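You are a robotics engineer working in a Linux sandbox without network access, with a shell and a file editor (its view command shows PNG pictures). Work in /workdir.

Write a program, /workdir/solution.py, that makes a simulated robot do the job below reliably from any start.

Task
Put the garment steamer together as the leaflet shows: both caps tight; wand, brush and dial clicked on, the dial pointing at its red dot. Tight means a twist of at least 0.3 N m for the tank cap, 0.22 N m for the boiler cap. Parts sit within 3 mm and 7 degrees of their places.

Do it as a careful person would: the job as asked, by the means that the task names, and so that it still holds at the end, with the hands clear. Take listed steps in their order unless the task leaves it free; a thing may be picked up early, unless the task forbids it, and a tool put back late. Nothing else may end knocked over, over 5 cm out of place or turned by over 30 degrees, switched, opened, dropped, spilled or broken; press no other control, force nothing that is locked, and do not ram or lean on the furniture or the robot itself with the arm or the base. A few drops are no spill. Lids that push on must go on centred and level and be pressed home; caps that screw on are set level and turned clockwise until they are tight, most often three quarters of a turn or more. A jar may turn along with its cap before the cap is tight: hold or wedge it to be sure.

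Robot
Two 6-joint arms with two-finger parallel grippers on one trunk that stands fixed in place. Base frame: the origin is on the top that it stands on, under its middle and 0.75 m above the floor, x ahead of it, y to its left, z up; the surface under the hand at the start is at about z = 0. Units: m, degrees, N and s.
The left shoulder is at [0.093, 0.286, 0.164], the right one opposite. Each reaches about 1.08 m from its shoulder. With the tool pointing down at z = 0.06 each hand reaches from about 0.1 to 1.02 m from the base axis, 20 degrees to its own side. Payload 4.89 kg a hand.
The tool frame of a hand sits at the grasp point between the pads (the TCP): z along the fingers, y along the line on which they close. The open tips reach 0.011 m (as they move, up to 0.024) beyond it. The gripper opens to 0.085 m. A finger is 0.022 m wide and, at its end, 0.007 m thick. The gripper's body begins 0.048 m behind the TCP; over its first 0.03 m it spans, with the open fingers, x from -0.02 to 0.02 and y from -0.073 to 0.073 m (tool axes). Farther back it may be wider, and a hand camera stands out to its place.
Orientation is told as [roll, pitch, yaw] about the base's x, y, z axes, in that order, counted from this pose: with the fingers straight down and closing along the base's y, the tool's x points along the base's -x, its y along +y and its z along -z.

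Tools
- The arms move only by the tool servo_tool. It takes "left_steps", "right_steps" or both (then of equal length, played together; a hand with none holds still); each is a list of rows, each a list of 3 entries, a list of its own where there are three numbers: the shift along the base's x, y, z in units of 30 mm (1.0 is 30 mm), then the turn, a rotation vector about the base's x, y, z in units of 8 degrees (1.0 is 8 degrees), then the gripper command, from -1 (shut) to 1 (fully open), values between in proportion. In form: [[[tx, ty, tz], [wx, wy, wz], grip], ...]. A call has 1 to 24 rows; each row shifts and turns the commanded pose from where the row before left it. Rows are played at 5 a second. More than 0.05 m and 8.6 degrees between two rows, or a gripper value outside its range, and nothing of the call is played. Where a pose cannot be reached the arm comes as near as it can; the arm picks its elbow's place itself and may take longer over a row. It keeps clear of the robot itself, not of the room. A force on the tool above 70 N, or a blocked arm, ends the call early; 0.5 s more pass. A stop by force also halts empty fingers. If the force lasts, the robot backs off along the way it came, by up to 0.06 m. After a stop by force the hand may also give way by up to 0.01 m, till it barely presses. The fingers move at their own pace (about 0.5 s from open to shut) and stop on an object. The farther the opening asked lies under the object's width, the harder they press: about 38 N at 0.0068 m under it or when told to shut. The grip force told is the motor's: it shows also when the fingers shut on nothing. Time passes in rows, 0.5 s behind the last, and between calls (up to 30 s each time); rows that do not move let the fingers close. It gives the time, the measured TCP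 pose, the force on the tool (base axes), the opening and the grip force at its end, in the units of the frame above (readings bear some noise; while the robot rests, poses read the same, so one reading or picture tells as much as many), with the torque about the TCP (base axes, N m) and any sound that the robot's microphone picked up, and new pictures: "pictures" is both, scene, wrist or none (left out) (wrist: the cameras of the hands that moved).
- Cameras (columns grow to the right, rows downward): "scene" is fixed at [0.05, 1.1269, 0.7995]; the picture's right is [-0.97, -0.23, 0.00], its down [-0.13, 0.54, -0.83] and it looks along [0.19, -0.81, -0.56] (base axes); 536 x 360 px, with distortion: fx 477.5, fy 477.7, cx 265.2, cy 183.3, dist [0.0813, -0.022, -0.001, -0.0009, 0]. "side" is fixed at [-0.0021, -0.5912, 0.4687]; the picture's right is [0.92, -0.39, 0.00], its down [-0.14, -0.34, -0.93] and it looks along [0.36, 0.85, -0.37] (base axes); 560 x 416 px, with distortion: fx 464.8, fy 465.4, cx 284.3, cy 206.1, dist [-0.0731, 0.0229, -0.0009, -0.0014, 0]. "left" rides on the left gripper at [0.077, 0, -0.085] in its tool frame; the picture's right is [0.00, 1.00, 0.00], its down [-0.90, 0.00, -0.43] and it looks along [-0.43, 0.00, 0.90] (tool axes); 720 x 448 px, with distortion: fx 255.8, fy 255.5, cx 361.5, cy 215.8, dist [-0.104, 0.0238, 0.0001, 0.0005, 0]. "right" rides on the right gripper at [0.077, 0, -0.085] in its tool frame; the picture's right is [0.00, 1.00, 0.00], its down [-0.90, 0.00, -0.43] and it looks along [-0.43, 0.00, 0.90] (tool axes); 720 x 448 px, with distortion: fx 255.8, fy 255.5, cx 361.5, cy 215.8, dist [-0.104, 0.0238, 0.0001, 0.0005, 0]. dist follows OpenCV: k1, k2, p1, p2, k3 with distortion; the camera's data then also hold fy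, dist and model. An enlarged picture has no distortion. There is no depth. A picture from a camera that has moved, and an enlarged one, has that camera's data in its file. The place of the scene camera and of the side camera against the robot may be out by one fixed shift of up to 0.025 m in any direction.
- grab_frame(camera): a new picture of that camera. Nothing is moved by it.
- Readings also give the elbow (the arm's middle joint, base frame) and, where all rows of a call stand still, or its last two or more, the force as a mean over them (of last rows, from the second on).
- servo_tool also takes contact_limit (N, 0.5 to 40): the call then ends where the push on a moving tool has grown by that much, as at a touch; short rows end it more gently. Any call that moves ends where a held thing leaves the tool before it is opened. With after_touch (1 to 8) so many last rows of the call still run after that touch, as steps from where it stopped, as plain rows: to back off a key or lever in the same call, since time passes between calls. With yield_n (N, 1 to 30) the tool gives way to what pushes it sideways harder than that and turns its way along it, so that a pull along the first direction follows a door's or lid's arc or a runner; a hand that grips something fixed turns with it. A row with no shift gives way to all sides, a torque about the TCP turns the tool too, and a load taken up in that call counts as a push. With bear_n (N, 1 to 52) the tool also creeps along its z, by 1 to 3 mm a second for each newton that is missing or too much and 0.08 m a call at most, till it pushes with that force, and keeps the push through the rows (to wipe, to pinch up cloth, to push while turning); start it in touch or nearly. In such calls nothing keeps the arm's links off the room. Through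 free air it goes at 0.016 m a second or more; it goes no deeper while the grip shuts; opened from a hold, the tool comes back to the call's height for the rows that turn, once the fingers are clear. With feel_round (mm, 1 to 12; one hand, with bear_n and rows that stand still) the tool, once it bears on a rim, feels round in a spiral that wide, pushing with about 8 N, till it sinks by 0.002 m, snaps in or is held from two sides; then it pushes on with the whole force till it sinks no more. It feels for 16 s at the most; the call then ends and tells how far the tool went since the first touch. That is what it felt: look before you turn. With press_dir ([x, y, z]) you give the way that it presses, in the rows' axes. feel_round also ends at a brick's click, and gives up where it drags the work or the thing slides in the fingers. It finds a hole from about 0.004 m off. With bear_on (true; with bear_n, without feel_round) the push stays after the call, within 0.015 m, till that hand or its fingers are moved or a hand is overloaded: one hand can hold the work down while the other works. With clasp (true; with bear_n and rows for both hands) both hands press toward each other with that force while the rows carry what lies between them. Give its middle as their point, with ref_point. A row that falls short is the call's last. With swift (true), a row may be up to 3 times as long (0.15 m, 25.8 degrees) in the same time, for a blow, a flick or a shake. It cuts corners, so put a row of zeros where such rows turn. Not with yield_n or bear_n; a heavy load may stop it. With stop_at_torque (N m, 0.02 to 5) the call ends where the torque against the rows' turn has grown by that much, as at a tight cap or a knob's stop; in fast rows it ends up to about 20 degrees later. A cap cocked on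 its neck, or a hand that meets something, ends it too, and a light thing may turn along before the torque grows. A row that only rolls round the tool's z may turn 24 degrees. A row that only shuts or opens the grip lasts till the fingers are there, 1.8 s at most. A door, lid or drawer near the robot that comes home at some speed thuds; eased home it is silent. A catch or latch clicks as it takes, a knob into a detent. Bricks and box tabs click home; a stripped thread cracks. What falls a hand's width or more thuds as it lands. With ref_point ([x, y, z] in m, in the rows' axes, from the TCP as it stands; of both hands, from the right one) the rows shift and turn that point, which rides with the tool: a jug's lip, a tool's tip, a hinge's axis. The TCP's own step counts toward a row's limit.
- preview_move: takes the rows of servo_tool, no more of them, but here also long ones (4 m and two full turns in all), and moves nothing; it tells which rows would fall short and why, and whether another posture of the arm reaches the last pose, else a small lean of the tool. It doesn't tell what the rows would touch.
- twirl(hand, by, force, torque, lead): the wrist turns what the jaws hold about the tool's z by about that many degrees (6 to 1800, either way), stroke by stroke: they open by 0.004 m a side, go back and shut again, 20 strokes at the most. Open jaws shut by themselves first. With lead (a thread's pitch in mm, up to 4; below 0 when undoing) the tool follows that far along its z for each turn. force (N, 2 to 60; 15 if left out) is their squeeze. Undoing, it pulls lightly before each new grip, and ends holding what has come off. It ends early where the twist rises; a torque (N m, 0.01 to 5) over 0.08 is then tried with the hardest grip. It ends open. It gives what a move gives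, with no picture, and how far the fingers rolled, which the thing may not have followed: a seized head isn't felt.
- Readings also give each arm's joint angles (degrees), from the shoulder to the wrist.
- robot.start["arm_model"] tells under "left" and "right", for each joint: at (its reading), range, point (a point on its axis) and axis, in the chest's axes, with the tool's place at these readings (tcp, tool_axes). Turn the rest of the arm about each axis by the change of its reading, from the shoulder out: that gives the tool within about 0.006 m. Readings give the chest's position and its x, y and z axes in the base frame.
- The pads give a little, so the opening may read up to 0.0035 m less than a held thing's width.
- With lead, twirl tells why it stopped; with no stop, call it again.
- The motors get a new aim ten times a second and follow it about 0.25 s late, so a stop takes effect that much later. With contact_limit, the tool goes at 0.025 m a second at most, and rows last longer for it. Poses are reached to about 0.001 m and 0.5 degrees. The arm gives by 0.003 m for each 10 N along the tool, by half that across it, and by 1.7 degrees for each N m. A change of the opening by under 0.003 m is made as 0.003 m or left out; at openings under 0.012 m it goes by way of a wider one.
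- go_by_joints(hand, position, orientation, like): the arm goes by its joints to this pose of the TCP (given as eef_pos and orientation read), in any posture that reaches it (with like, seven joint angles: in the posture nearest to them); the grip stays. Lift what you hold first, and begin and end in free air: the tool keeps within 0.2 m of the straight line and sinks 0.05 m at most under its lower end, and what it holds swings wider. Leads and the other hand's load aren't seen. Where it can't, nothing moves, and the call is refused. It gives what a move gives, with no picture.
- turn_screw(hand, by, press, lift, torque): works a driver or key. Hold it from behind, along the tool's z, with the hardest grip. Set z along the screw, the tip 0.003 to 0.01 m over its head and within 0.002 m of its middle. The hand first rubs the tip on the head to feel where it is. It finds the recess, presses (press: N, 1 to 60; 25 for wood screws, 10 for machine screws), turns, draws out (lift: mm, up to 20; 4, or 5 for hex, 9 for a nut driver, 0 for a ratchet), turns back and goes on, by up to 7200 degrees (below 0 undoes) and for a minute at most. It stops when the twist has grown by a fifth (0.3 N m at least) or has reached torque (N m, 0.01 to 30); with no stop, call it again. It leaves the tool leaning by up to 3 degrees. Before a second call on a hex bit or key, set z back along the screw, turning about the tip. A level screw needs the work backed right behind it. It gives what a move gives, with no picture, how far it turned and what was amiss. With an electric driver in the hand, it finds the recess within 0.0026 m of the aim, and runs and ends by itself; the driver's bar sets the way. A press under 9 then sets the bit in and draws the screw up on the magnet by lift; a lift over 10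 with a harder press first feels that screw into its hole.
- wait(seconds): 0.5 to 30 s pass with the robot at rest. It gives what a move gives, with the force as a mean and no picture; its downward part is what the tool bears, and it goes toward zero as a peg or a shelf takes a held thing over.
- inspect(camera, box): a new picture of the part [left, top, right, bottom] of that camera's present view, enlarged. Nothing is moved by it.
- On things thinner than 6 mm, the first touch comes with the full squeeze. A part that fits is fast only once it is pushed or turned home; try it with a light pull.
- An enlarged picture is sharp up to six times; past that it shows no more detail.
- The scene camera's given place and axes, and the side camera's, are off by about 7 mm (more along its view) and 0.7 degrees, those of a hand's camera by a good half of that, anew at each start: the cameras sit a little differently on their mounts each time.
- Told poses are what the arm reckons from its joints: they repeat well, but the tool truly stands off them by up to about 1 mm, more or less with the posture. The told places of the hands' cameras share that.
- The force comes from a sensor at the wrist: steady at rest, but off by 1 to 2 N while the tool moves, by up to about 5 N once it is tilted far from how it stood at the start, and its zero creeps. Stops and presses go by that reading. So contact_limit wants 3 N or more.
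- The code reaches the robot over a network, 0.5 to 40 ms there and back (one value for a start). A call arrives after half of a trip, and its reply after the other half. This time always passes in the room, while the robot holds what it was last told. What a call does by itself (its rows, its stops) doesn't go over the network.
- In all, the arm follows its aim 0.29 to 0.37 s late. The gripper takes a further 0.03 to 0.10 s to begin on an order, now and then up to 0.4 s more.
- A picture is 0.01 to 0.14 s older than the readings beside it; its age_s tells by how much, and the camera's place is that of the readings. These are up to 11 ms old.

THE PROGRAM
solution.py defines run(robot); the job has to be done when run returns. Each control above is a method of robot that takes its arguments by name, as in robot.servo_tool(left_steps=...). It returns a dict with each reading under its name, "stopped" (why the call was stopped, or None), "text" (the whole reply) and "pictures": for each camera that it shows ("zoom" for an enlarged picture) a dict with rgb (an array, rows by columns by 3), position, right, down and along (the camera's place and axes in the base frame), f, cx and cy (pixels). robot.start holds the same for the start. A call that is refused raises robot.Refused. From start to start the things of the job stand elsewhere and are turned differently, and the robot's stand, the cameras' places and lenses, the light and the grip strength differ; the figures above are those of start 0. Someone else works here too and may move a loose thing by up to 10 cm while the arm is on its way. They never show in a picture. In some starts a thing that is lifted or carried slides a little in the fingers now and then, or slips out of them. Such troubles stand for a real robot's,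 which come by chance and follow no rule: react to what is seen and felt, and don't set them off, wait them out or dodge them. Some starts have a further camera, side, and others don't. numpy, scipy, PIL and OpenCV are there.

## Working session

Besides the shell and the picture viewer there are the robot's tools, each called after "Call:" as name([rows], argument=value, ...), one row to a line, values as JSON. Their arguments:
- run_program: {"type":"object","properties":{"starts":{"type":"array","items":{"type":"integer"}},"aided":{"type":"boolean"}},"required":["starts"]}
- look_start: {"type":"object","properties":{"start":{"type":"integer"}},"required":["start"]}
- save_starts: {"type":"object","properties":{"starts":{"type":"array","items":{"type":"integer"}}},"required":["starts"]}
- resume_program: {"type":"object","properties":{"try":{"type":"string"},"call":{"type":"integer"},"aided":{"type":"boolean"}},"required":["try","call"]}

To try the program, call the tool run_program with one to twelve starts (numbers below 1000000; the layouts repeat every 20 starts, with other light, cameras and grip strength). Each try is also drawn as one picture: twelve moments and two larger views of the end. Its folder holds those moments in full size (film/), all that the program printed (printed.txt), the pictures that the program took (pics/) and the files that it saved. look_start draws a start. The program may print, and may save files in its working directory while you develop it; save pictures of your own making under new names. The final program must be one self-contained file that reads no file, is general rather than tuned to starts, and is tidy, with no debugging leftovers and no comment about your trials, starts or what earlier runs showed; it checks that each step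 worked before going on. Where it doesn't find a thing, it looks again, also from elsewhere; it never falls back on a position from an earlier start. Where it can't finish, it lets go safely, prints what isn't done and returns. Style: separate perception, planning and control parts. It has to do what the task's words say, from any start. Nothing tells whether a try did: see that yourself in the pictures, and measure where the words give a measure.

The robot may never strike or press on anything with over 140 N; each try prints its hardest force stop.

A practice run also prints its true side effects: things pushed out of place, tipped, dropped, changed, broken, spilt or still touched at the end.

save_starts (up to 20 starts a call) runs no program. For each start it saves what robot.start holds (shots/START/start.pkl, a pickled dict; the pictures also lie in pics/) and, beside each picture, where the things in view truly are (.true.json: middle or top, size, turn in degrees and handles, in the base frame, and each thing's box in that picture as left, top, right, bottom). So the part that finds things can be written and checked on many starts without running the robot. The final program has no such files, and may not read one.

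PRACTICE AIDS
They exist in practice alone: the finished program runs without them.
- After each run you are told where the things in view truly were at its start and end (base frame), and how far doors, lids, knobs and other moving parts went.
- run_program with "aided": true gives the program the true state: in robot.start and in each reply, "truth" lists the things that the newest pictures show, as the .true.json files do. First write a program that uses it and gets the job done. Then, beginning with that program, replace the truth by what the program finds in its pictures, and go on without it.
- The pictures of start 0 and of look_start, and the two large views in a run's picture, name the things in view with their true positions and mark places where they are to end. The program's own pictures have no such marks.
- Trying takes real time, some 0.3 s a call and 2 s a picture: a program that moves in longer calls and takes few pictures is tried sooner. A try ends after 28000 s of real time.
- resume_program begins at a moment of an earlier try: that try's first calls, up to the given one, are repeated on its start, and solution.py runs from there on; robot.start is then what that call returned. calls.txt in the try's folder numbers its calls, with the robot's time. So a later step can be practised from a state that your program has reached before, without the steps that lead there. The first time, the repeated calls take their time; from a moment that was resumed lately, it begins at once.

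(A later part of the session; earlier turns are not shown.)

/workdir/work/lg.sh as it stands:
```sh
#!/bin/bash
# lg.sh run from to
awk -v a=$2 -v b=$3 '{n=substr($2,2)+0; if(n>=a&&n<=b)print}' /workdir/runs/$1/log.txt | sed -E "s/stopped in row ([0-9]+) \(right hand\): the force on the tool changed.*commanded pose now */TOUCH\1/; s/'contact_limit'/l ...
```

```bash
cd /workdir; work/lg.sh 026_start81 103 195 200 | grep -v "found" | awk '!/servo/ || /lim|gap 2|gap 3/' | head -70; grep -n "70 N\|force on the tool rose\|blocked" runs/026_start83/log.txt | cut -c1-300; work/lg.sh 026_start83 54 100 200 | awk '!/servo/ || /lim|bear/'
```

```text
 220.1 #103 confirm dial True (211.9 282.1 3.6 yaw -0.3 tilt 0.0) [0.69] o26 TRUE [0.211,0.282,0.012] yaw -140.0 tilt 0 z [0.004,0.02] 
 220.1 #103 face dial True (211.9 282.1 3.6 yaw -140.3 tilt 0.0) 0.19
 225.7 #107 confirm dial True (211.9 281.9 4.1 yaw -139.8 tilt 0.0) [0.79,0.68] o27 TRUE [0.211,0.282,0.012] yaw -140.0 tilt 0 z [0.004,0.02] 
 227.5 #108 . servo 5 {lim: 6} [212.1,281.7,33.8] [-0.1,0.3,-169.7] F [-0.2,0.2,0.3] Tz 0.03 gap 40.7 0.0 
 228.5 #109 . servo 1 [212.1,281.6,34.0] [-0.2,-0.2,-169.7] F [-0.6,-0.5,1.5] Tz 0.01 gap 29.9 42.0 
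 230.3 #110 . servo 6 {lim: 10} [211.9,281.8,59.2] [-0.2,-0.2,-169.7] F [0.0,-0.1,-0.5] Tz 0.01 gap 29.9 41.4 
 231.4 #111 . servo 2 [211.8,281.7,105.1] [0.0,-0.2,-169.7] F [-1.0,-0.3,-0.6] Tz -0.01 gap 29.9 41.8 
 236.0 #112 . servo 20 [425.0,180.6,105.0] [0.1,0.1,38.1] F [-0.7,0.1,0.2] Tz 0.03 gap 29.9 42.1 
 236.0 #114 load dial 0.2 moved [0.0,0.0,0.0] rot [-0.0,-0.0,0.0] depth 10.0 (425.0 180.6 75.1 yaw 68.1 tilt 0.3) o28 TRUE [0.425,0.181,0.082] yaw 72.0 tilt 0 z [0.074,0.091]
 236.0 #114 host base True (319.5 102.6 0.8 yaw 68.0 tilt 0.0) [0.67] o29 TRUE [0.319,0.103,0.036] yaw 68.0 tilt 0 z [0.0,0.072]
 238.1 #115 . servo 4 [363.6,133.4,105.9] [0.1,0.0,38.2] F [-0.1,0.3,-0.1] Tz 0.02 gap 29.7 41.7 
 239.1 #116 . servo 1 [363.8,133.4,101.1] [-0.2,-0.2,38.2] F [-0.6,0.1,-0.1] Tz 0.02 gap 29.7 41.6 
 239.1 #117 load dial 0.07 moved [0.0,0.0,0.0] rot [-0.0,-0.0,0.0] depth 10.0 (364.0 133.4 71.2 yaw 68.2 tilt 0.2) o30 TRUE [0.364,0.134,0.078] yaw 74.0 tilt 1 z [0.07,0.087]
 239.1 #118 host base True (319.4 102.7 0.7 yaw 68.0 tilt 0.0) [0.67,0.87] o31 TRUE [0.319,0.103,0.036] yaw 68.0 tilt 0 z [0.0,0.072]
 240.9 #119 . servo 3 {lim: 10} [363.7,133.4,93.7] [-0.2,-0.3,38.2] F [-0.2,-0.2,0.3] Tz 0.03 gap 29.7 42.0 
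 242.8 #120 . servo 6 {lim: 10} [363.5,133.1,82.5] [-0.2,-0.2,38.2] F [-0.7,-0.8,1.8] Tz 0.03 gap 29.7 41.7 TOUCH6l
 244.5 #121 . servo 8 {lim: 17} [363.5,132.8,81.4] [-0.3,-0.2,38.2] F [-0.8,-1.6,-1.0] Tz 0.0 gap 29.7 41.9 heard: snap | TOUCH6l
 246.5 #124 host base True (319.4 102.8 0.7 yaw 68.0 tilt 0.0) [0.87] o32 TRUE [0.319,0.103,0.036] yaw 68.0 tilt 0 z [0.0,0.072]
 246.5 #124 confirm dial True (364.4 133.2 50.8 yaw 72.2 tilt 0.0) [0.56] o33 TRUE [0.364,0.133,0.059] yaw 74.0 tilt 0 z [0.051,0.067] [0.3,-1.0,0.0,4.3]
 246.5 #124 face dial True (364.4 133.2 50.8 yaw 76.2 tilt 0.0) 0.51
 246.5 #124 confirm dial True (364.4 133.3 50.6 yaw 75.1 tilt 0.0) [0.57] o34 TRUE [0.364,0.133,0.059] yaw 74.0 tilt 0 z [0.051,0.067] [0.3,-1.2,0.0,7.2]
 251.0 #127 host base True (319.4 102.7 0.9 yaw 68.0 tilt 0.0) [0.87,0.68] o35 TRUE [0.319,0.103,0.036] yaw 68.0 tilt 0 z [0.0,0.072]
 251.0 #127 confirm dial True (364.1 133.1 51.3 yaw 72.9 tilt 0.0) [0.55,0.57] o36 TRUE [0.364,0.133,0.059] yaw 74.0 tilt 0 z [0.051,0.067] [0.1,-0.6,0.0,4.9]
 251.0 #127 face dial True (364.1 133.1 51.3 yaw 72.9 tilt 0.0) 0.69
 251.0 #127 confirm dial True (364.1 133.1 51.3 yaw 73.8 tilt 0.0) [0.55,0.58] o37 TRUE [0.364,0.133,0.059] yaw 74.0 tilt 0 z [0.051,0.067] [0.1,-0.6,0.0,5.8]
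 251.0 #127 >>> dial: it is not home
 254.2 #128 . servo 9 {lim: 10} [360.0,138.8,173.4] [0.2,-0.3,128.0] F [-0.5,-0.1,-0.3] Tz 0.01 gap 40.7 0.1 
 257.1 #131 confirm dial True (364.1 133.0 50.1 yaw 73.8 tilt 0.0) [0.89] o38 TRUE [0.364,0.133,0.059] yaw 74.0 tilt 0 z [0.051,0.067] [0.2,-1.7,0.0,5.8]
 257.1 #131 face dial True (364.1 133.0 50.1 yaw 73.8 tilt 0.0) 0.46
 259.6 #134 confirm dial True (364.1 132.9 51.1 yaw 73.5 tilt 0.0) [0.84,0.55] o39 TRUE [0.364,0.133,0.059] yaw 74.0 tilt 0 z [0.051,0.067] [0.3,-0.8,0.0,5.5]
 261.4 #135 . servo 5 {lim: 6} [364.0,133.2,81.3] [0.3,-0.2,163.4] F [-0.5,0.3,0.5] Tz 0.02 gap 40.5 0.0 
 262.4 #136 . servo 1 [364.0,132.8,81.5] [0.3,-0.2,163.4] F [-0.7,-2.4,0.9] Tz 0.04 gap 29.9 41.5 
 263.2 #137 . servo 1 [364.2,132.8,81.3] [0.4,-0.1,158.6] F [-0.5,-4.5,1.0] Tz 0.37 gap 29.9 41.4 
 265.6 #140 host base True (319.5 102.4 0.6 yaw 68.1 tilt 0.0) [0.85] o40 TRUE [0.319,0.103,0.036] yaw 68.0 tilt 0 z [0.0,0.072]
 265.6 #140 confirm dial True (363.8 133.1 50.0 yaw 70.4 tilt 0.0) [0.61] o41 TRUE [0.364,0.133,0.059] yaw 74.0 tilt 0 z [0.051,0.067] [0.4,-1.7,0.0,2.3]
 265.6 #140 face dial True (363.8 133.1 50.0 yaw 72.4 tilt 0.0) 0.65
 265.6 #140 confirm dial True (363.7 133.1 49.9 yaw 72.4 tilt 0.0) [0.64] o42 TRUE [0.364,0.133,0.059] yaw 74.0 tilt 0 z [0.051,0.067] [0.5,-1.7,0.0,4.3]
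 275.1 #144 host base True (319.5 102.5 0.6 yaw 68.0 tilt 0.0) [0.82,0.75] o43 TRUE [0.319,0.103,0.036] yaw 68.0 tilt 0 z [0.0,0.072]
 275.1 #144 confirm dial True (364.2 132.9 50.8 yaw 72.3 tilt 0.0) [0.55,0.73] o44 TRUE [0.364,0.133,0.059] yaw 74.0 tilt 0 z [0.051,0.067] [0.1,-0.8,0.0,4.3]
 275.1 #144 face dial True (364.2 132.9 50.8 yaw 69.2 tilt 0.0) 0.44
 275.1 #144 confirm dial True (364.2 132.9 50.8 yaw 72.6 tilt 0.0) [0.55,0.73] o45 TRUE [0.364,0.133,0.059] yaw 74.0 tilt 0 z [0.051,0.067] [0.1,-0.8,0.0,4.6]
 275.1 #144 >>> dial: it is not home
 278.3 #145 . servo 9 {lim: 10} [361.5,126.6,173.1] [0.3,0.1,-111.9] F [-0.6,-0.4,-0.6] Tz 0.0 gap 40.7 0.0 
 282.8 #148 confirm dial True (364.5 133.1 50.0 yaw 73.9 tilt 0.0) [0.89] o46 TRUE [0.364,0.133,0.059] yaw 74.0 tilt 0 z [0.051,0.067] [0.3,-1.6,0.0,5.9]
 282.8 #148 face dial True (364.5 133.1 50.0 yaw 73.9 tilt 0.0) 0.64
 285.1 #151 confirm dial False (364.5 133.1 50.0 yaw 73.9 tilt 0.0) [0.89,0.15] o47 TRUE [0.364,0.133,0.059] yaw 74.0 tilt 0 z [0.051,0.067] 
 285.1 #151 >>> dial: it has moved
 287.7 #152 . servo 9 {lim: 10} [364.5,133.5,141.6] [0.2,0.0,-15.9] F [-0.3,-0.4,-0.2] Tz 0.02 gap 40.7 0.0 
 301.9 #165 survey 48 missing: ['dial']
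 333.3 #178 survey 49 missing: ['dial']
 333.3 #178 >>> dial: the dial is nowhere to be seen
 359.0 #179 . servo 9 {lim: 10} [380.0,261.0,319.5] [-0.1,0.0,-90.0] F [-0.4,-0.1,-0.7] Tz 0.01 gap 40.7 0.1 
 372.2 #192 survey 50 missing: []
 372.2 #192 >>> dial: it cannot be reached
 388.3 #193 . servo 9 {lim: 10} [399.6,-99.5,319.3] [0.0,-0.1,0.1] F [-0.6,0.1,-0.4] Tz -0.01 gap 40.7 0.2 
 388.3 #193 >>> dial: it cannot be reached
 391.1 #194 . servo 9 {lim: 10} [399.4,-99.6,359.6] [0.0,-0.1,0.1] F [-0.3,-0.2,-0.3] Tz 0.02 gap 40.7 0.0 
 391.1 #194 >>> Stopped: gave up on the dial
 392.1 #195 >>> Not done: dial,water tank,filter,tank cap,wand,brush
59:  94.8 #59     . servo 1  [224.0, -92.6, 36.1] [0.0, 0.0, 120.1] F [-0.6, 1.4, 5.6] Tz 0.03 gap 24.8 0.0 stops so far: 1, the hardest at 70 N | stopped in row 1 (right hand): the force on the tool passed its limit at 70 N (the readings are from after the
61:  97.3 #60     . servo 9 {'contact_limit': 10} [223.5, -93.6, 76.0] [0.0, 0.0, 120.1] F [0.7, -0.1, -0.2] Tz -0.01 gap 24.8 0.0 stops so far: 1, the hardest at 70 N
62:  99.2 #61     . servo 6  [223.5, -93.8, 280.2] [0.0, 0.0, 120.1] F [0.5, 0.0, -0.1] Tz -0.01 gap 24.8 0.1 stops so far: 1, the hardest at 70 N
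63: 103.2 #62     . servo 17  [300.0, 258.8, 280.4] [-0.3, -0.1, -0.1] F [0.7, 0.2, -0.1] Tz -0.01 gap 24.8 0.1 stops so far: 1, the hardest at 70 N
64: 104.7 #64     . servo 4  [399.9, 258.6, 280.4] [0.3, 0.1, 0.0] F [0.5, 0.4, 0.0] Tz 0.01 gap 24.8 0.0 stops so far: 1, the hardest at 70 N
65: 106.4 #66     . servo 5  [399.8, 78.9, 280.1] [0.3, 0.0, 0.1] F [0.3, 0.6, 0.3] Tz 0.01 gap 24.8 0.0 stops so far: 1, the hardest at 70 N
66: 107.9 #68     . servo 4  [299.9, 79.6, 279.8] [0.1, 0.0, 0.1] F [0.5, -0.2, -0.3] Tz 0.01 gap 24.8 0.0 stops so far: 1, the hardest at 70 N
67: 109.6 #70     . servo 5  [300.3, -100.3, 279.8] [-0.1, 0.1, 0.1] F [0.4, 0.2, 0.3] Tz 0.0 gap 24.8 0.2 stops so far: 1, the hardest at 70 N
68: 111.1 #72     . servo 4  [400.6, -101.0, 280.1] [-0.2, -0.1, 0.1] F [0.1, -0.1, -0.2] Tz 0.0 gap 24.8 0.1 stops so far: 1, the hardest at 70 N
71: 142.5 #74     . servo 4  [277.9, -79.8, 280.8] [0.1, -0.2, 14.9] F [1.3, 0.2, 0.6] Tz 0.0 gap 24.8 0.1 stops so far: 1, the hardest at 70 N
72: 144.4 #75     . servo 6  [278.4, -79.5, 86.1] [0.1, -0.1, 14.9] F [0.2, -0.1, 0.4] Tz 0.0 gap 24.8 0.0 stops so far: 1, the hardest at 70 N
74: 145.7 #77     . servo 1  [278.2, -79.6, 86.2] [0.1, -0.1, 14.9] F [0.3, 0.2, 0.3] Tz 0.01 gap 52.7 0.1 stops so far: 1, the hardest at 70 N
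75: 146.8 #78     . servo 2  [223.5, -93.7, 86.3] [0.1, -0.4, 29.8] F [0.9, 0.2, 0.0] Tz 0.01 gap 52.7 0.1 stops so far: 1, the hardest at 70 N
76: 147.6 #79     . servo 1  [223.5, -94.2, 47.0] [-0.1, 0.1, 30.2] F [0.3, -0.2, 0.1] Tz 0.0 gap 52.7 0.0 stops so far: 1, the hardest at 70 N
78: 149.5 #81     . servo 4 {'contact_limit': 6} [223.7, -93.9, 29.9] [0.1, 0.0, 30.1] F [0.1, 0.1, 1.2] Tz 0.0 gap 52.7 0.1 stops so far: 1, the hardest at 70 N | stopped in row 4 (right hand): the force on the tool changed by as much as was asked; the commanded pose now l
79: 150.8 #82     . servo 1  [223.9, -93.7, 30.4] [0.1, 0.0, 30.1] F [1.2, 0.7, 1.9] Tz 0.02 gap 26.4 3.6 stops so far: 1, the hardest at 70 N
80: 152.6 #83     . servo 6 {'contact_limit': 10} [223.3, -94.2, 54.5] [0.1, 0.0, 30.1] F [0.1, -0.1, -0.5] Tz 0.0 gap 26.0 3.2 stops so far: 1, the hardest at 70 N
81: 154.5 #84     . servo 4  [223.2, -93.9, 132.1] [0.1, -0.1, 30.1] F [0.4, 0.2, -0.5] Tz -0.01 gap 26.0 3.7 stops so far: 1, the hardest at 70 N
82: 157.3 #85     . servo 11  [253.5, 196.3, 131.4] [-0.2, 0.1, 53.4] F [0.2, -0.5, 0.2] Tz 0.01 gap 26.0 3.7 stops so far: 1, the hardest at 70 N
85: 159.4 #88     . servo 4  [207.0, 134.8, 131.8] [-0.1, 0.0, 53.4] F [0.4, 0.3, 0.1] Tz 0.01 gap 26.0 3.7 stops so far: 1, the hardest at 70 N
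86: 160.3 #89     . servo 1  [207.0, 135.0, 124.9] [-0.2, 0.0, 53.4] F [0.5, 0.3, 0.3] Tz 0.01 gap 26.0 4.0 stops so far: 1, the hardest at 70 N
89: 162.5 #92     . servo 3 {'contact_limit': 5} [207.1, 135.0, 117.7] [-0.2, 0.1, 53.4] F [0.5, 0.0, 0.1] Tz 0.01 gap 26.0 3.7 stops so far: 1, the hardest at 70 N
90: 166.1 #93     . servo 15 {'contact_limit': 5} [207.0, 134.7, 75.2] [-0.1, 0.0, 53.4] F [0.5, -0.4, 2.5] Tz 0.02 gap 41.5 35.9 stops so far: 1, the hardest at 70 N
91: 167.2 #94     . servo 1  [206.9, 134.5, 74.0] [-0.1, 0.0, 53.4] F [0.4, -0.1, 0.7] Tz 0.01 gap 53.6 0.0 stops so far: 1, the hardest at 70 N
92: 168.2 #95     . servo 2  [206.9, 134.4, 92.6] [-0.1, 0.0, 53.4] F [0.4, 0.1, 0.0] Tz 0.0 gap 53.6 0.1 stops so far: 1, the hardest at 70 N
96: 169.9 #97     . servo 1  [206.8, 134.8, 124.7] [-0.1, 0.0, 53.4] F [0.4, 0.1, -0.3] Tz -0.01 gap 53.6 0.0 stops so far: 1, the hardest at 70 N
97: 171.7 #98     . servo 6  [340.9, -24.1, 124.1] [0.1, 0.3, 30.2] F [0.5, 0.1, -0.1] Tz 0.0 gap 53.6 0.1 stops so far: 1, the hardest at 70 N
98: 172.5 #99     . servo 1  [340.6, -23.4, 93.9] [0.0, 0.3, 30.2] F [0.7, 0.1, 0.4] Tz 0.01 gap 53.6 0.0 stops so far: 1, the hardest at 70 N
100: 174.0 #101     . servo 2  [291.1, -52.8, 94.1] [-0.3, -0.3, 29.7] F [0.8, 0.3, 0.1] Tz 0.0 gap 53.6 0.1 stops so far: 1, the hardest at 70 N
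101: 174.8 #102     . servo 1  [291.2, -52.5, 73.9] [0.0, 0.2, 30.2] F [0.2, 0.0, 0.3] Tz 0.01 gap 53.6 0.0 stops so far: 1, the hardest at 70 N
103: 177.2 #104     . servo 7 {'contact_limit': 6} [291.5, -52.3, 42.3] [0.0, 0.2, 30.2] F [0.5, 0.3, 0.1] Tz 0.01 gap 53.6 0.0 stops so far: 1, the hardest at 70 N
104: 178.2 #105     . servo 1  [291.5, -52.3, 42.3] [0.0, 0.2, 30.2] F [-0.1, 0.3, 0.5] Tz 0.0 gap 41.5 34.9 stops so far: 1, the hardest at 70 N
105: 180.1 #106     . servo 6 {'contact_limit': 10} [291.1, -52.5, 67.2] [0.0, 0.2, 30.2] F [0.5, 0.1, -0.5] Tz -0.01 gap 41.5 34.9 stops so far: 1, the hardest at 70 N
106: 181.9 #107     . servo 4  [290.7, -51.9, 132.4] [0.0, 0.3, 30.2] F [0.4, 0.0, -0.2] Tz 0.01 gap 41.5 34.7 stops so far: 1, the hardest at 70 N
107: 187.4 #108     . servo 24  [154.9, 79.0, 132.4] [-0.1, 0.1, -140.5] F [0.2, -0.2, -0.3] Tz 0.01 gap 41.5 35.0 stops so far: 1, the hardest at 70 N
108: 188.2 #109     . servo 1  [151.7, 82.5, 132.3] [-0.2, 0.1, -136.6] F [0.7, -0.2, 0.0] Tz 0.01 gap 41.5 34.6 stops so far: 1, the hardest at 70 N
111: 189.8 #112     . servo 1  [152.0, 82.4, 142.7] [-0.2, 0.1, -136.7] F [0.3, -0.2, -0.4] Tz -0.01 gap 41.5 34.8 stops so far: 1, the hardest at 70 N
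112: 191.3 #113     . servo 4  [207.4, 134.4, 142.8] [-0.2, 0.1, -136.7] F [0.1, 0.1, 0.0] Tz 0.0 gap 41.5 33.9 stops so far: 1, the hardest at 70 N
113: 192.1 #114     . servo 1  [207.1, 134.4, 133.2] [-0.2, 0.1, -136.7] F [0.3, -0.3, 0.0] Tz 0.01 gap 41.5 34.2 stops so far: 1, the hardest at 70 N
116: 194.4 #117     . servo 3 {'contact_limit': 5} [207.4, 134.7, 126.1] [-0.2, 0.1, -136.7] F [0.5, 0.0, 0.3] Tz 0.02 gap 41.5 34.5 stops so far: 1, the hardest at 70 N
117: 197.2 #118     . servo 13 {'contact_limit': 5} [206.9, 134.0, 99.6] [0.1, 0.3, -136.7] F [0.1, 0.4, 0.6] Tz 0.01 gap 41.5 34.0 stops so far: 1, the hardest at 70 N | stopped in row 12 (right hand): the force on the tool changed by as much as was asked; the commanded pose now 
118: 198.3 #119     . servo 1  [206.9, 134.0, 99.6] [0.1, 0.4, -136.7] F [0.4, 0.6, -0.1] Tz 0.02 gap 53.3 0.0 stops so far: 1, the hardest at 70 N
119: 199.1 #120     . servo 1  [207.8, 134.8, 101.4] [-0.2, 0.0, -136.7] F [-0.2, 0.2, -0.5] Tz 0.01 gap 53.3 0.0 stops so far: 1, the hardest at 70 N
120: 200.1 #121     . servo 1  [207.9, 134.8, 101.7] [-0.2, 0.0, -136.7] F [0.6, 0.5, 0.5] Tz 0.0 gap 41.5 35.5 stops so far: 1, the hardest at 70 N
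121: 205.6 #122     . servo 24 {'bear_n': 6, 'stop_at_torque': 0.15} [207.4, 135.1, 100.1] [0.0, 0.1, -64.6] F [-2.5, -1.1, 5.3] Tz 0.04 gap 41.5 35.3 stops so far: 1, the hardest at 70 N
122: 206.4 #123     . servo 1 {'bear_n': 6, 'stop_at_torque': 0.15} [207.5, 135.1, 100.1] [0.0, 0.2, -76.4] F [0.4, 2.3, 4.7] Tz 0.04 gap 41.5 35.2 stops so far: 1, the hardest at 70 N
123: 277.7 #124     . twirl 0 {'hand': 'right', 'by': 1200, 'force': 25, 'torque': 0.37, 'lead': 2} [207.5, 134.2, 96.1] [0.0, -1.0, 86.2] F [0.5, -0.2, -0.1] Tz 0.01 gap 61.1 0.0 stops so far: 1, the hardest at 70 N | fingers rolled: 778.0 | strokes: 7 | stopped: the twist at the wrist rose to the 
124: 279.1 #125     . servo 4  [207.1, 134.0, 130.3] [0.0, -1.1, 86.2] F [0.1, 0.5, 0.1] Tz 0.0 gap 61.1 0.0 stops so far: 1, the hardest at 70 N
128: 281.9 #127     . servo 6  [211.1, 339.6, 130.1] [0.2, 0.1, 89.7] F [0.1, -0.1, -0.1] Tz 0.01 gap 61.1 0.0 stops so far: 1, the hardest at 70 N
129: 282.9 #128     . servo 2  [210.8, 339.4, 75.3] [0.3, 0.0, 89.7] F [0.5, 0.0, 0.1] Tz 0.02 gap 60.8 0.0 stops so far: 1, the hardest at 70 N
132: 284.5 #130     . servo 1  [210.7, 339.4, 75.7] [-0.3, 0.0, 89.7] F [0.1, 0.2, 0.9] Tz 0.01 gap 40.9 0.1 stops so far: 1, the hardest at 70 N
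133: 287.4 #131     . servo 11  [211.1, 282.7, 75.9] [0.1, -0.2, 9.7] F [0.3, 0.7, 0.1] Tz 0.0 gap 40.9 0.0 stops so far: 1, the hardest at 70 N
134: 288.2 #132     . servo 1  [211.0, 282.6, 55.0] [0.0, -0.2, 9.8] F [0.0, 0.1, 0.2] Tz 0.0 gap 40.9 0.0 stops so far: 1, the hardest at 70 N
136: 290.1 #134     . servo 5 {'contact_limit': 6} [210.9, 282.5, 34.4] [0.1, -0.2, 9.8] F [0.4, 0.3, 0.3] Tz 0.03 gap 40.9 0.1 stops so far: 1, the hardest at 70 N
137: 291.1 #135     . servo 1  [210.9, 282.5, 34.4] [0.1, -0.2, 9.8] F [0.0, 0.3, 0.7] Tz 0.03 gap 30.1 35.7 stops so far: 1, the hardest at 70 N
< truncated lines 115-158 >
...98     . servo 21 {'contact_limit': 5} [145.9, 87.4, 162.8] [0.0, 0.1, 105.6] F [0.7, 0.5, 1.1] Tz 0.01 gap 13.6 24.4 stops so far: 1, the hardest at 70 N | stopped in row 21 (right hand): the force on the tool changed by as much as was asked; the commanded pose now 
208: 375.5 #199     . servo 1  [145.8, 87.4, 162.7] [0.0, 0.1, 105.6] F [0.3, -0.3, 0.3] Tz 0.02 gap 24.8 0.1 stops so far: 1, the hardest at 70 N
209: 376.6 #200     . servo 2  [145.9, 87.0, 184.3] [-0.1, 0.1, 105.6] F [0.7, -0.1, 0.1] Tz 0.02 gap 24.8 0.0 stops so far: 1, the hardest at 70 N
213: 379.7 #202     . servo 7  [285.0, 336.0, 183.6] [0.0, -0.1, 89.9] F [0.5, -0.2, 0.0] Tz 0.02 gap 24.8 0.1 stops so far: 1, the hardest at 70 N
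214: 380.7 #203     . servo 2  [285.1, 336.8, 90.0] [0.0, -0.2, 89.9] F [0.5, 0.2, 0.5] Tz 0.02 gap 24.8 0.0 stops so far: 1, the hardest at 70 N
216: 382.2 #205     . servo 1  [285.0, 336.6, 90.1] [0.0, -0.3, 89.9] F [0.7, 0.0, 0.6] Tz 0.01 gap 56.7 0.0 stops so far: 1, the hardest at 70 N
217: 383.3 #206     . servo 2  [284.4, 280.2, 90.8] [0.0, -0.4, 89.9] F [0.2, 0.1, 0.0] Tz 0.01 gap 56.7 0.1 stops so far: 1, the hardest at 70 N
218: 384.1 #207     . servo 1  [284.6, 279.5, 68.8] [0.0, -0.2, 89.9] F [0.5, 0.2, 0.2] Tz 0.03 gap 56.7 0.1 stops so far: 1, the hardest at 70 N
220: 386.4 #209     . servo 7 {'contact_limit': 6} [284.8, 279.4, 37.5] [0.0, -0.3, 89.9] F [0.6, 0.0, 0.3] Tz 0.02 gap 56.7 0.1 stops so far: 1, the hardest at 70 N
221: 387.4 #210     . servo 1  [284.8, 279.4, 37.6] [0.0, -0.3, 89.9] F [0.9, 0.1, 1.1] Tz 0.02 gap 45.9 35.3 stops so far: 1, the hardest at 70 N
222: 389.3 #211     . servo 6 {'contact_limit': 10} [285.0, 279.7, 62.3] [0.0, -0.3, 89.9] F [0.0, 0.5, -0.8] Tz 0.01 gap 45.9 35.4 stops so far: 1, the hardest at 70 N
223: 391.6 #212     . servo 6  [284.7, 280.0, 201.7] [0.0, -0.2, 89.9] F [0.5, 0.1, -0.6] Tz 0.01 gap 45.9 35.7 stops so far: 1, the hardest at 70 N
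224: 396.0 #213     . servo 19  [96.3, 28.0, 201.1] [0.0, 0.0, -129.9] F [0.7, 0.2, -0.4] Tz 0.01 gap 45.9 35.9 stops so far: 1, the hardest at 70 N
225: 396.9 #214     . servo 1  [96.2, 28.2, 191.3] [0.0, 0.0, -129.4] F [0.6, 0.3, 0.4] Tz 0.02 gap 45.9 35.8 stops so far: 1, the hardest at 70 N
228: 398.7 #217     . servo 1  [96.4, 27.9, 202.1] [0.0, 0.0, -129.4] F [0.6, 0.2, -0.4] Tz 0.01 gap 45.9 35.5 stops so far: 1, the hardest at 70 N
229: 400.1 #218     . servo 4  [145.9, 88.0, 202.1] [0.1, -0.3, -129.4] F [0.2, -0.4, -0.4] Tz 0.02 gap 45.9 35.7 stops so far: 1, the hardest at 70 N
230: 401.0 #219     . servo 1  [146.1, 87.8, 189.9] [0.1, -0.3, -129.4] F [0.3, -0.2, 0.2] Tz 0.03 gap 45.9 35.8 stops so far: 1, the hardest at 70 N
233: 404.8 #222     . servo 3 {'contact_limit': 5} [145.9, 88.2, 182.9] [0.1, -0.3, -129.4] F [0.0, 0.1, -0.1] Tz 0.02 gap 45.9 35.7 stops so far: 1, the hardest at 70 N
234: 407.3 #223     . servo 12 {'contact_limit': 5} [145.7, 88.5, 160.4] [0.1, -0.2, -129.4] F [0.0, -0.3, 0.8] Tz 0.01 gap 45.9 35.4 stops so far: 1, the hardest at 70 N | stopped in row 10 (right hand): the force on the tool changed by as much as was asked; the commanded pose now 
235: 408.4 #224     . servo 1  [145.7, 88.5, 160.4] [0.1, -0.2, -129.4] F [0.7, -0.4, 0.1] Tz 0.02 gap 56.7 0.0 stops so far: 1, the hardest at 70 N
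236: 409.2 #225     . servo 1  [145.9, 87.3, 160.2] [0.1, -0.2, -129.4] F [0.3, -0.1, -0.1] Tz 0.02 gap 56.7 0.0 stops so far: 1, the hardest at 70 N
237: 410.2 #226     . servo 1  [145.8, 87.4, 160.5] [0.1, -0.2, -129.4] F [-0.1, 1.0, 0.6] Tz 0.02 gap 45.9 35.4 stops so far: 1, the hardest at 70 N
238: 415.7 #227     . servo 24 {'bear_n': 6, 'stop_at_torque': 0.15} [146.4, 87.4, 158.4] [-0.1, 0.1, -57.6] F [-0.1, 1.8, 6.8] Tz 0.06 gap 45.9 36.2 stops so far: 1, the hardest at 70 N
239: 416.5 #228     . servo 1 {'bear_n': 6, 'stop_at_torque': 0.15} [146.5, 87.5, 158.4] [-0.2, 0.0, -69.5] F [0.2, 2.2, 4.6] Tz 0.06 gap 45.9 35.8 stops so far: 1, the hardest at 70 N
240: 463.9 #229     . twirl 0 {'hand': 'right', 'by': 1200, 'force': 25, 'torque': 0.44999999999999996, 'lead': 3} [146.0, 88.6, 157.0] [0.4, 0.7, 48.7] F [0.6, 0.0, 0.2] Tz 0.02 gap 67.6 0.0 stops so far: 1, the hardest at 70 N | fingers rolled: 403.0 | strokes: 5 | stopped: the twist at the wrist 
241: 465.4 #230     . servo 4  [145.9, 88.5, 190.3] [0.4, 0.7, 48.6] F [0.8, -0.4, -0.3] Tz 0.02 gap 67.6 0.1 stops so far: 1, the hardest at 70 N
245: 467.4 #232     . servo 1  [145.6, 88.5, 192.1] [0.4, 0.7, 48.6] F [0.8, 0.0, 0.0] Tz 0.02 gap 67.6 0.0 stops so far: 1, the hardest at 70 N
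246: 469.6 #233     . servo 8  [436.0, -31.4, 191.8] [0.0, -0.3, 86.9] F [0.3, 0.5, 0.0] Tz 0.01 gap 67.6 0.1 stops so far: 1, the hardest at 70 N
249: 472.9 #235     . servo 12  [383.1, -85.0, 191.5] [0.2, -0.2, -3.5] F [0.2, 0.4, 0.0] Tz 0.03 gap 67.6 0.0 stops so far: 1, the hardest at 70 N
250: 473.7 #236     . servo 1  [383.2, -85.1, 157.3] [-0.2, 0.2, -3.6] F [0.8, 0.6, 0.0] Tz 0.03 gap 67.6 0.1 stops so far: 1, the hardest at 70 N
252: 474.8 #238     . servo 1  [383.2, -85.1, 157.3] [-0.1, 0.2, -3.5] F [0.5, 0.0, 0.3] Tz 0.03 gap 43.7 0.0 stops so far: 1, the hardest at 70 N
253: 475.7 #239     . servo 1  [383.4, -84.9, 173.4] [-0.1, 0.2, -3.5] F [0.8, -0.3, 0.3] Tz 0.0 gap 43.7 0.2 stops so far: 1, the hardest at 70 N
254: 478.7 #240     . servo 12  [432.8, -88.2, 173.0] [0.0, 0.1, -93.7] F [0.4, -0.2, 0.0] Tz 0.01 gap 43.7 0.0 stops so far: 1, the hardest at 70 N
256: 481.3 #242     . servo 8 {'contact_limit': 6} [433.1, -88.4, 138.5] [0.0, 0.1, -93.7] F [0.6, 0.1, 0.2] Tz 0.02 gap 43.7 0.1 stops so far: 1, the hardest at 70 N
257: 482.4 #243     . servo 1  [433.1, -88.4, 138.6] [0.0, 0.1, -93.7] F [0.4, 0.4, 0.7] Tz 0.01 gap 31.9 35.6 stops so far: 1, the hardest at 70 N
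258: 484.2 #244     . servo 6 {'contact_limit': 10} [432.8, -87.8, 162.9] [0.0, 0.1, -93.7] F [0.5, 0.0, -1.6] Tz 0.0 gap 31.9 35.6 stops so far: 1, the hardest at 70 N
259: 485.2 #245     . servo 1  [432.6, -88.0, 173.6] [0.0, 0.1, -93.7] F [0.4, 0.0, -1.5] Tz 0.0 gap 31.9 35.3 stops so far: 1, the hardest at 70 N
260: 489.0 #246     . servo 16  [334.9, 183.6, 173.5] [-0.1, -0.1, 20.6] F [0.9, 0.2, -1.0] Tz 0.0 gap 31.9 35.5 stops so far: 1, the hardest at 70 N
261: 489.9 #247     . servo 1  [334.9, 183.5, 163.6] [-0.1, -0.1, 20.6] F [0.5, -0.1, -1.1] Tz 0.03 gap 31.9 35.8 stops so far: 1, the hardest at 70 N
264: 491.8 #250     . servo 2  [335.9, 183.1, 222.5] [-0.1, -0.1, 20.6] F [0.9, 0.1, -1.7] Tz 0.01 gap 31.9 35.7 stops so far: 1, the hardest at 70 N
265: 493.2 #251     . servo 4  [264.8, 155.0, 222.7] [0.1, 0.4, 20.6] F [0.8, 0.4, -1.4] Tz 0.01 gap 31.9 35.7 stops so far: 1, the hardest at 70 N
266: 494.1 #252     . servo 1  [265.0, 155.1, 212.6] [0.1, 0.3, 20.6] F [0.3, -0.3, -0.8] Tz 0.02 gap 31.9 35.6 stops so far: 1, the hardest at 70 N
269: 496.5 #255     . servo 3 {'contact_limit': 10} [264.8, 155.0, 205.5] [0.1, 0.4, 20.6] F [0.8, -0.1, -0.2] Tz 0.01 gap 31.9 36.3 stops so far: 1, the hardest at 70 N
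270: 499.1 #256     . servo 9 {'contact_limit': 10} [265.2, 155.4, 186.0] [0.1, 0.3, 20.6] F [0.6, -0.1, 1.9] Tz 0.01 gap 31.9 35.4 stops so far: 1, the hardest at 70 N | stopped in row 9 (right hand): the force on the tool changed by as much as was asked; the commanded pose now l
271: 500.9 #257     . servo 8 {'contact_limit': 17} [265.2, 155.4, 186.0] [0.2, 0.2, 20.6] F [1.1, 0.3, 1.7] Tz 0.01 gap 31.9 35.9 stops so far: 1, the hardest at 70 N | stopped in row 7 (right hand): the force on the tool changed by as much as was asked; the commanded pose now l
272: 502.0 #258     . servo 1  [265.1, 155.3, 185.5] [0.2, 0.2, 20.6] F [0.7, -0.2, 0.2] Tz 0.01 gap 43.1 0.1 stops so far: 1, the hardest at 70 N
273: 503.4 #259     . servo 4  [264.8, 155.0, 222.3] [0.2, 0.2, 20.6] F [0.5, 0.3, -0.4] Tz 0.01 gap 43.1 0.0 stops so far: 1, the hardest at 70 N
274: 504.6 #260     . servo 1  [264.7, 155.0, 222.2] [0.2, 0.2, 20.6] F [0.6, 0.4, 0.0] Tz 0.01 gap 0.0 26.7 stops so far: 1, the hardest at 70 N
275: 507.9 #261     . servo 13 {'contact_limit': 30} [264.9, 155.4, 209.6] [0.1, 0.0, 20.6] F [-1.9, -4.7, 27.2] Tz 0.01 gap 0.0 25.7 heard: snap | stops so far: 1, the hardest at 70 N
276: 509.3 #262     . servo 4  [264.9, 155.4, 221.9] [-0.1, 0.2, 20.6] F [0.8, 0.0, -0.4] Tz 0.0 gap 0.0 26.6 stops so far: 1, the hardest at 70 N
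277: 510.6 #263     . servo 1  [264.9, 155.4, 221.9] [-0.1, 0.2, 20.6] F [0.9, 0.0, 0.0] Tz 0.02 gap 43.1 0.0 stops so far: 1, the hardest at 70 N
281: 515.2 #265     . servo 16  [360.3, -140.4, 222.7] [-0.4, 0.1, -94.0] F [0.5, -0.1, 0.1] Tz 0.02 gap 43.1 0.1 stops so far: 1, the hardest at 70 N
282: 516.9 #266     . servo 5  [360.7, -140.9, 75.4] [-0.2, -0.1, -94.0] F [0.5, -0.1, 0.5] Tz 0.01 gap 43.1 0.0 stops so far: 1, the hardest at 70 N
285: 518.2 #268     . servo 1  [360.7, -140.9, 75.3] [-0.1, -0.1, -94.0] F [0.3, -0.1, 0.5] Tz 0.01 gap 59.2 0.0 stops so far: 1, the hardest at 70 N
286: 519.2 #269     . servo 2  [364.7, -83.6, 75.1] [-0.1, -0.3, -94.0] F [0.6, -0.3, -0.1] Tz 0.03 gap 59.2 0.0 stops so far: 1, the hardest at 70 N
287: 520.1 #270     . servo 1  [365.0, -84.6, 54.2] [-0.1, -0.1, -94.0] F [0.9, 0.6, 0.3] Tz 0.02 gap 59.2 0.1 stops so far: 1, the hardest at 70 N
289: 521.9 #272     . servo 5 {'contact_limit': 6} [364.9, -83.8, 32.5] [-0.1, -0.1, -94.0] F [0.7, 0.3, 0.4] Tz 0.03 gap 59.2 0.1 stops so far: 1, the hardest at 70 N
290: 523.0 #273     . servo 1  [364.9, -83.8, 32.6] [-0.1, -0.1, -94.0] F [0.8, 0.0, 0.8] Tz 0.02 gap 48.0 35.5 stops so far: 1, the hardest at 70 N
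291: 524.8 #274     . servo 6 {'contact_limit': 10} [365.0, -83.1, 56.7] [-0.1, -0.1, -94.0] F [0.8, 0.1, -0.6] Tz 0.02 gap 48.0 35.9 stops so far: 1, the hardest at 70 N
292: 527.0 #275     . servo 7  [364.5, -83.4, 230.2] [-0.1, -0.1, -94.0] F [0.7, -0.1, -0.7] Tz 0.01 gap 48.0 36.0 stops so far: 1, the hardest at 70 N
293: 530.8 #276     . servo 16  [336.4, 180.6, 230.2] [0.0, -0.3, 20.4] F [1.1, 0.2, 0.0] Tz 0.03 gap 48.0 35.7 stops so far: 1, the hardest at 70 N
296: 533.0 #279     . servo 4  [266.9, 150.1, 230.2] [-0.1, 0.1, 19.9] F [1.3, -0.2, 0.1] Tz 0.01 gap 48.0 35.9 stops so far: 1, the hardest at 70 N
297: 533.9 #280     . servo 1  [267.0, 150.0, 222.9] [-0.1, 0.1, 19.9] F [0.8, 0.2, -0.1] Tz 0.02 gap 48.0 35.7 stops so far: 1, the hardest at 70 N
300: 536.1 #283     . servo 3 {'contact_limit': 10} [266.7, 150.7, 216.2] [-0.1, 0.1, 19.9] F [0.1, 0.1, 0.2] Tz 0.02 gap 48.0 35.8 stops so far: 1, the hardest at 70 N
301: 538.5 #284     . servo 8 {'contact_limit': 10} [266.6, 151.1, 201.2] [-0.1, -0.1, 19.9] F [-0.3, -0.5, 1.6] Tz 0.03 gap 48.0 36.1 stops so far: 1, the hardest at 70 N | stopped in row 8 (right hand): the force on the tool changed by as much as was asked; the commanded pose now l
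302: 540.2 #285     . servo 8 {'contact_limit': 17} [266.6, 151.0, 201.1] [-0.1, -0.1, 19.9] F [0.2, 0.1, 1.7] Tz 0.04 gap 48.0 35.7 stops so far: 1, the hardest at 70 N | stopped in row 6 (right hand): the force on the tool changed by as much as was asked; the commanded pose now l
303: 541.2 #286     . servo 1  [266.6, 151.0, 201.1] [-0.1, -0.1, 19.9] F [0.2, 0.0, 0.2] Tz 0.03 gap 58.9 0.2 stops so far: 1, the hardest at 70 N
304: 542.3 #287     . servo 2  [266.5, 150.3, 225.5] [-0.1, -0.2, 19.9] F [0.7, 0.2, 0.1] Tz 0.02 gap 58.9 0.1 stops so far: 1, the hardest at 70 N
305: 543.5 #288     . servo 1  [266.5, 150.3, 225.4] [-0.1, -0.2, 19.9] F [0.7, -0.1, -0.2] Tz 0.01 gap 0.0 25.3 stops so far: 1, the hardest at 70 N
306: 547.0 #289     . servo 13 {'contact_limit': 30} [266.4, 150.3, 214.0] [-0.1, -0.1, 20.0] F [0.5, -0.4, 1.7] Tz 0.05 gap 0.0 25.6 heard: snap | stops so far: 1, the hardest at 70 N | stopped in row 13 (right hand): the force on the tool changed by as much as was asked; the commanded pose now 
307: 548.0 #290     . servo 2  [267.4, 151.3, 225.9] [-0.1, -0.2, 19.9] F [1.1, -0.2, -0.2] Tz 0.01 gap 0.0 25.7 stops so far: 1, the hardest at 70 N
308: 549.3 #291     . servo 1  [267.3, 151.4, 225.6] [-0.1, -0.2, 19.9] F [1.2, 0.0, -0.1] Tz 0.01 gap 59.5 0.0 stops so far: 1, the hardest at 70 N
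312: 550.9 #293     . servo 2  [267.1, 150.9, 275.2] [-0.1, -0.2, 19.9] F [0.1, 0.0, -0.7] Tz 0.01 gap 59.5 0.0 stops so far: 1, the hardest at 70 N
 92.0 #57 confirm seal ring True (223.7 -93.5 3.0 yaw 0.0 tilt 0.0) [0.88,0.76] o11 TRUE [0.224,-0.094,0.008] yaw -176.0 tilt 0 z [0.004,0.012] 
 93.7 #58 . servo 4 {lim: 6} [223.1,-93.5,29.5] [0.0,0.0,120.1] F [0.6,-0.6,3.6] Tz 0.02 gap 53.9 1.0 
 94.8 #59 . servo 1 [224.0,-92.6,36.1] [0.0,0.0,120.1] F [-0.6,1.4,5.6] Tz 0.03 gap 24.8 0.0 stops so far: 1,the hardest at 70 N | stopped in row 1 (right hand): the force on the tool passed its limit
 94.8 #59 >>> seal ring: it is not properly in the fingers
 97.3 #60 . servo 9 {lim: 10} [223.5,-93.6,76.0] [0.0,0.0,120.1] F [0.7,-0.1,-0.2] Tz -0.01 gap 24.8 0.0 stops so far: 1,the hardest at 70 N
 111.1 #73 survey 12 missing: []
 111.1 #73 found seal ring (223.4 -94.4 3.1 yaw -0.0 tilt 0.0) 0.8
 144.4 #76 confirm seal ring True (223.7 -93.7 3.1 yaw -0.0 tilt 0.0) [0.85] o13 TRUE [0.223,-0.094,0.008] yaw -176.0 tilt 0 z [0.004,0.012] 
 147.6 #80 confirm seal ring True (223.7 -93.6 2.7 yaw -0.0 tilt 0.0) [0.84,0.72] o14 TRUE [0.223,-0.094,0.008] yaw -176.0 tilt 0 z [0.004,0.012] 
 149.5 #81 . servo 4 {lim: 6} [223.7,-93.9,29.9] [0.1,0.0,30.1] F [0.1,0.1,1.2] Tz 0.0 gap 52.7 0.1 stops so far: 1,the hardest at 70 N | TOUCH4l
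 152.6 #83 . servo 6 {lim: 10} [223.3,-94.2,54.5] [0.1,0.0,30.1] F [0.1,-0.1,-0.5] Tz 0.0 gap 26.0 3.2 stops so far: 1,the hardest at 70 N
 157.3 #87 load seal ring 0.67 moved [-0.5,-0.4,0.0] rot [0.0,-0.0,-0.0] depth 4.4 (254.1 196.3 103.7 yaw 23.4 tilt 0.2) o15 TRUE [0.254,0.195,0.109] yaw -151.0 tilt 0 z [0.105,0.113]
 157.3 #87 host base True (203.6 108.8 0.2 yaw 23.5 tilt 0.0) [0.77] o16 TRUE [0.204,0.108,0.036] yaw 23.0 tilt 0 z [0.0,0.072]
 160.3 #90 load seal ring 0.67 moved [-0.3,-0.5,0.0] rot [0.0,-0.0,-0.0] depth 4.4 (208.1 135.0 97.2 yaw 23.4 tilt 0.2) o17 TRUE [0.207,0.134,0.103] yaw -151.0 tilt 0 z [0.099,0.107]
 160.3 #91 host base True (203.7 108.8 0.1 yaw 23.5 tilt 0.0) [0.76,0.74] o18 TRUE [0.204,0.108,0.036] yaw 23.0 tilt 0 z [0.0,0.072]
 162.5 #92 . servo 3 {lim: 5} [207.1,135.0,117.7] [-0.2,0.1,53.4] F [0.5,0.0,0.1] Tz 0.01 gap 26.0 3.7 stops so far: 1,the hardest at 70 N
 166.1 #93 . servo 15 {lim: 5} [207.0,134.7,75.2] [-0.1,0.0,53.4] F [0.5,-0.4,2.5] Tz 0.02 gap 41.5 35.9 stops so far: 1,the hardest at 70 N
 168.2 #96 host base True (203.8 108.7 0.1 yaw 23.4 tilt 0.0) [0.78] o19 TRUE [0.204,0.108,0.036] yaw 23.0 tilt 0 z [0.0,0.072]
 168.2 #96 confirm seal ring True (207.4 134.4 49.1 yaw 23.4 tilt 0.0) [0.84] o20 TRUE [0.207,0.134,0.054] yaw -151.0 tilt 0 z [0.05,0.058] [0.5,-1.1,0.0,0.0]
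 168.2 #96 >>> seal ring: fitted
 172.5 #100 confirm boiler cap True (291.0 -52.3 3.8 yaw -0.0 tilt 0.0) [0.81] o21 TRUE [0.291,-0.053,0.022] yaw -17.0 tilt 0 z [0.004,0.039] 
```

```bash
cd /workdir/work; ls; wc -l src/*; cat build.sh
```

```text
basefit.pk
build.sh
cal0.py
clean.py
dbg.py
dims.py
dims2.py
e1.py
e2.py
e3.py
e4.py
e5.py
e6.py
e7.py
e8.py
e9.py
exp_head.py
geo.py
lay.py
lg.sh
lib0.py
lib1.py
m.png
m0.npy
m2.png
mock.py
mont.py
rect.py
src
src_v1
src_v2
src_v3
t1.py
t10.py
t11.py
t2.py
t3.py
t4.py
t5.py
t6.py
t7.py
t8.py
t9.py
  203 src/a_model.py
  231 src/b_product.py
  179 src/c_percept.py
  169 src/c_scene.py
  136 src/c_search.py
  255 src/d_plan.py
  113 src/e_control.py
  329 src/f_job.py
 1615 total
#!/bin/bash
cd /workdir/work/src
cat a_model.py b_product.py c_percept.py c_search.py c_scene.py d_plan.py e_control.py f_job.py > ../clean.py
if [ "$1" = clean ]; then cp ../clean.py /workdir/solution.py; else cat ../clean.py ../dbg.py > /workdir/solution.py; fi
cd /workdir; python3 -m py_compile solution.py && wc -l work/clean.py; rm -rf __pycache__
```

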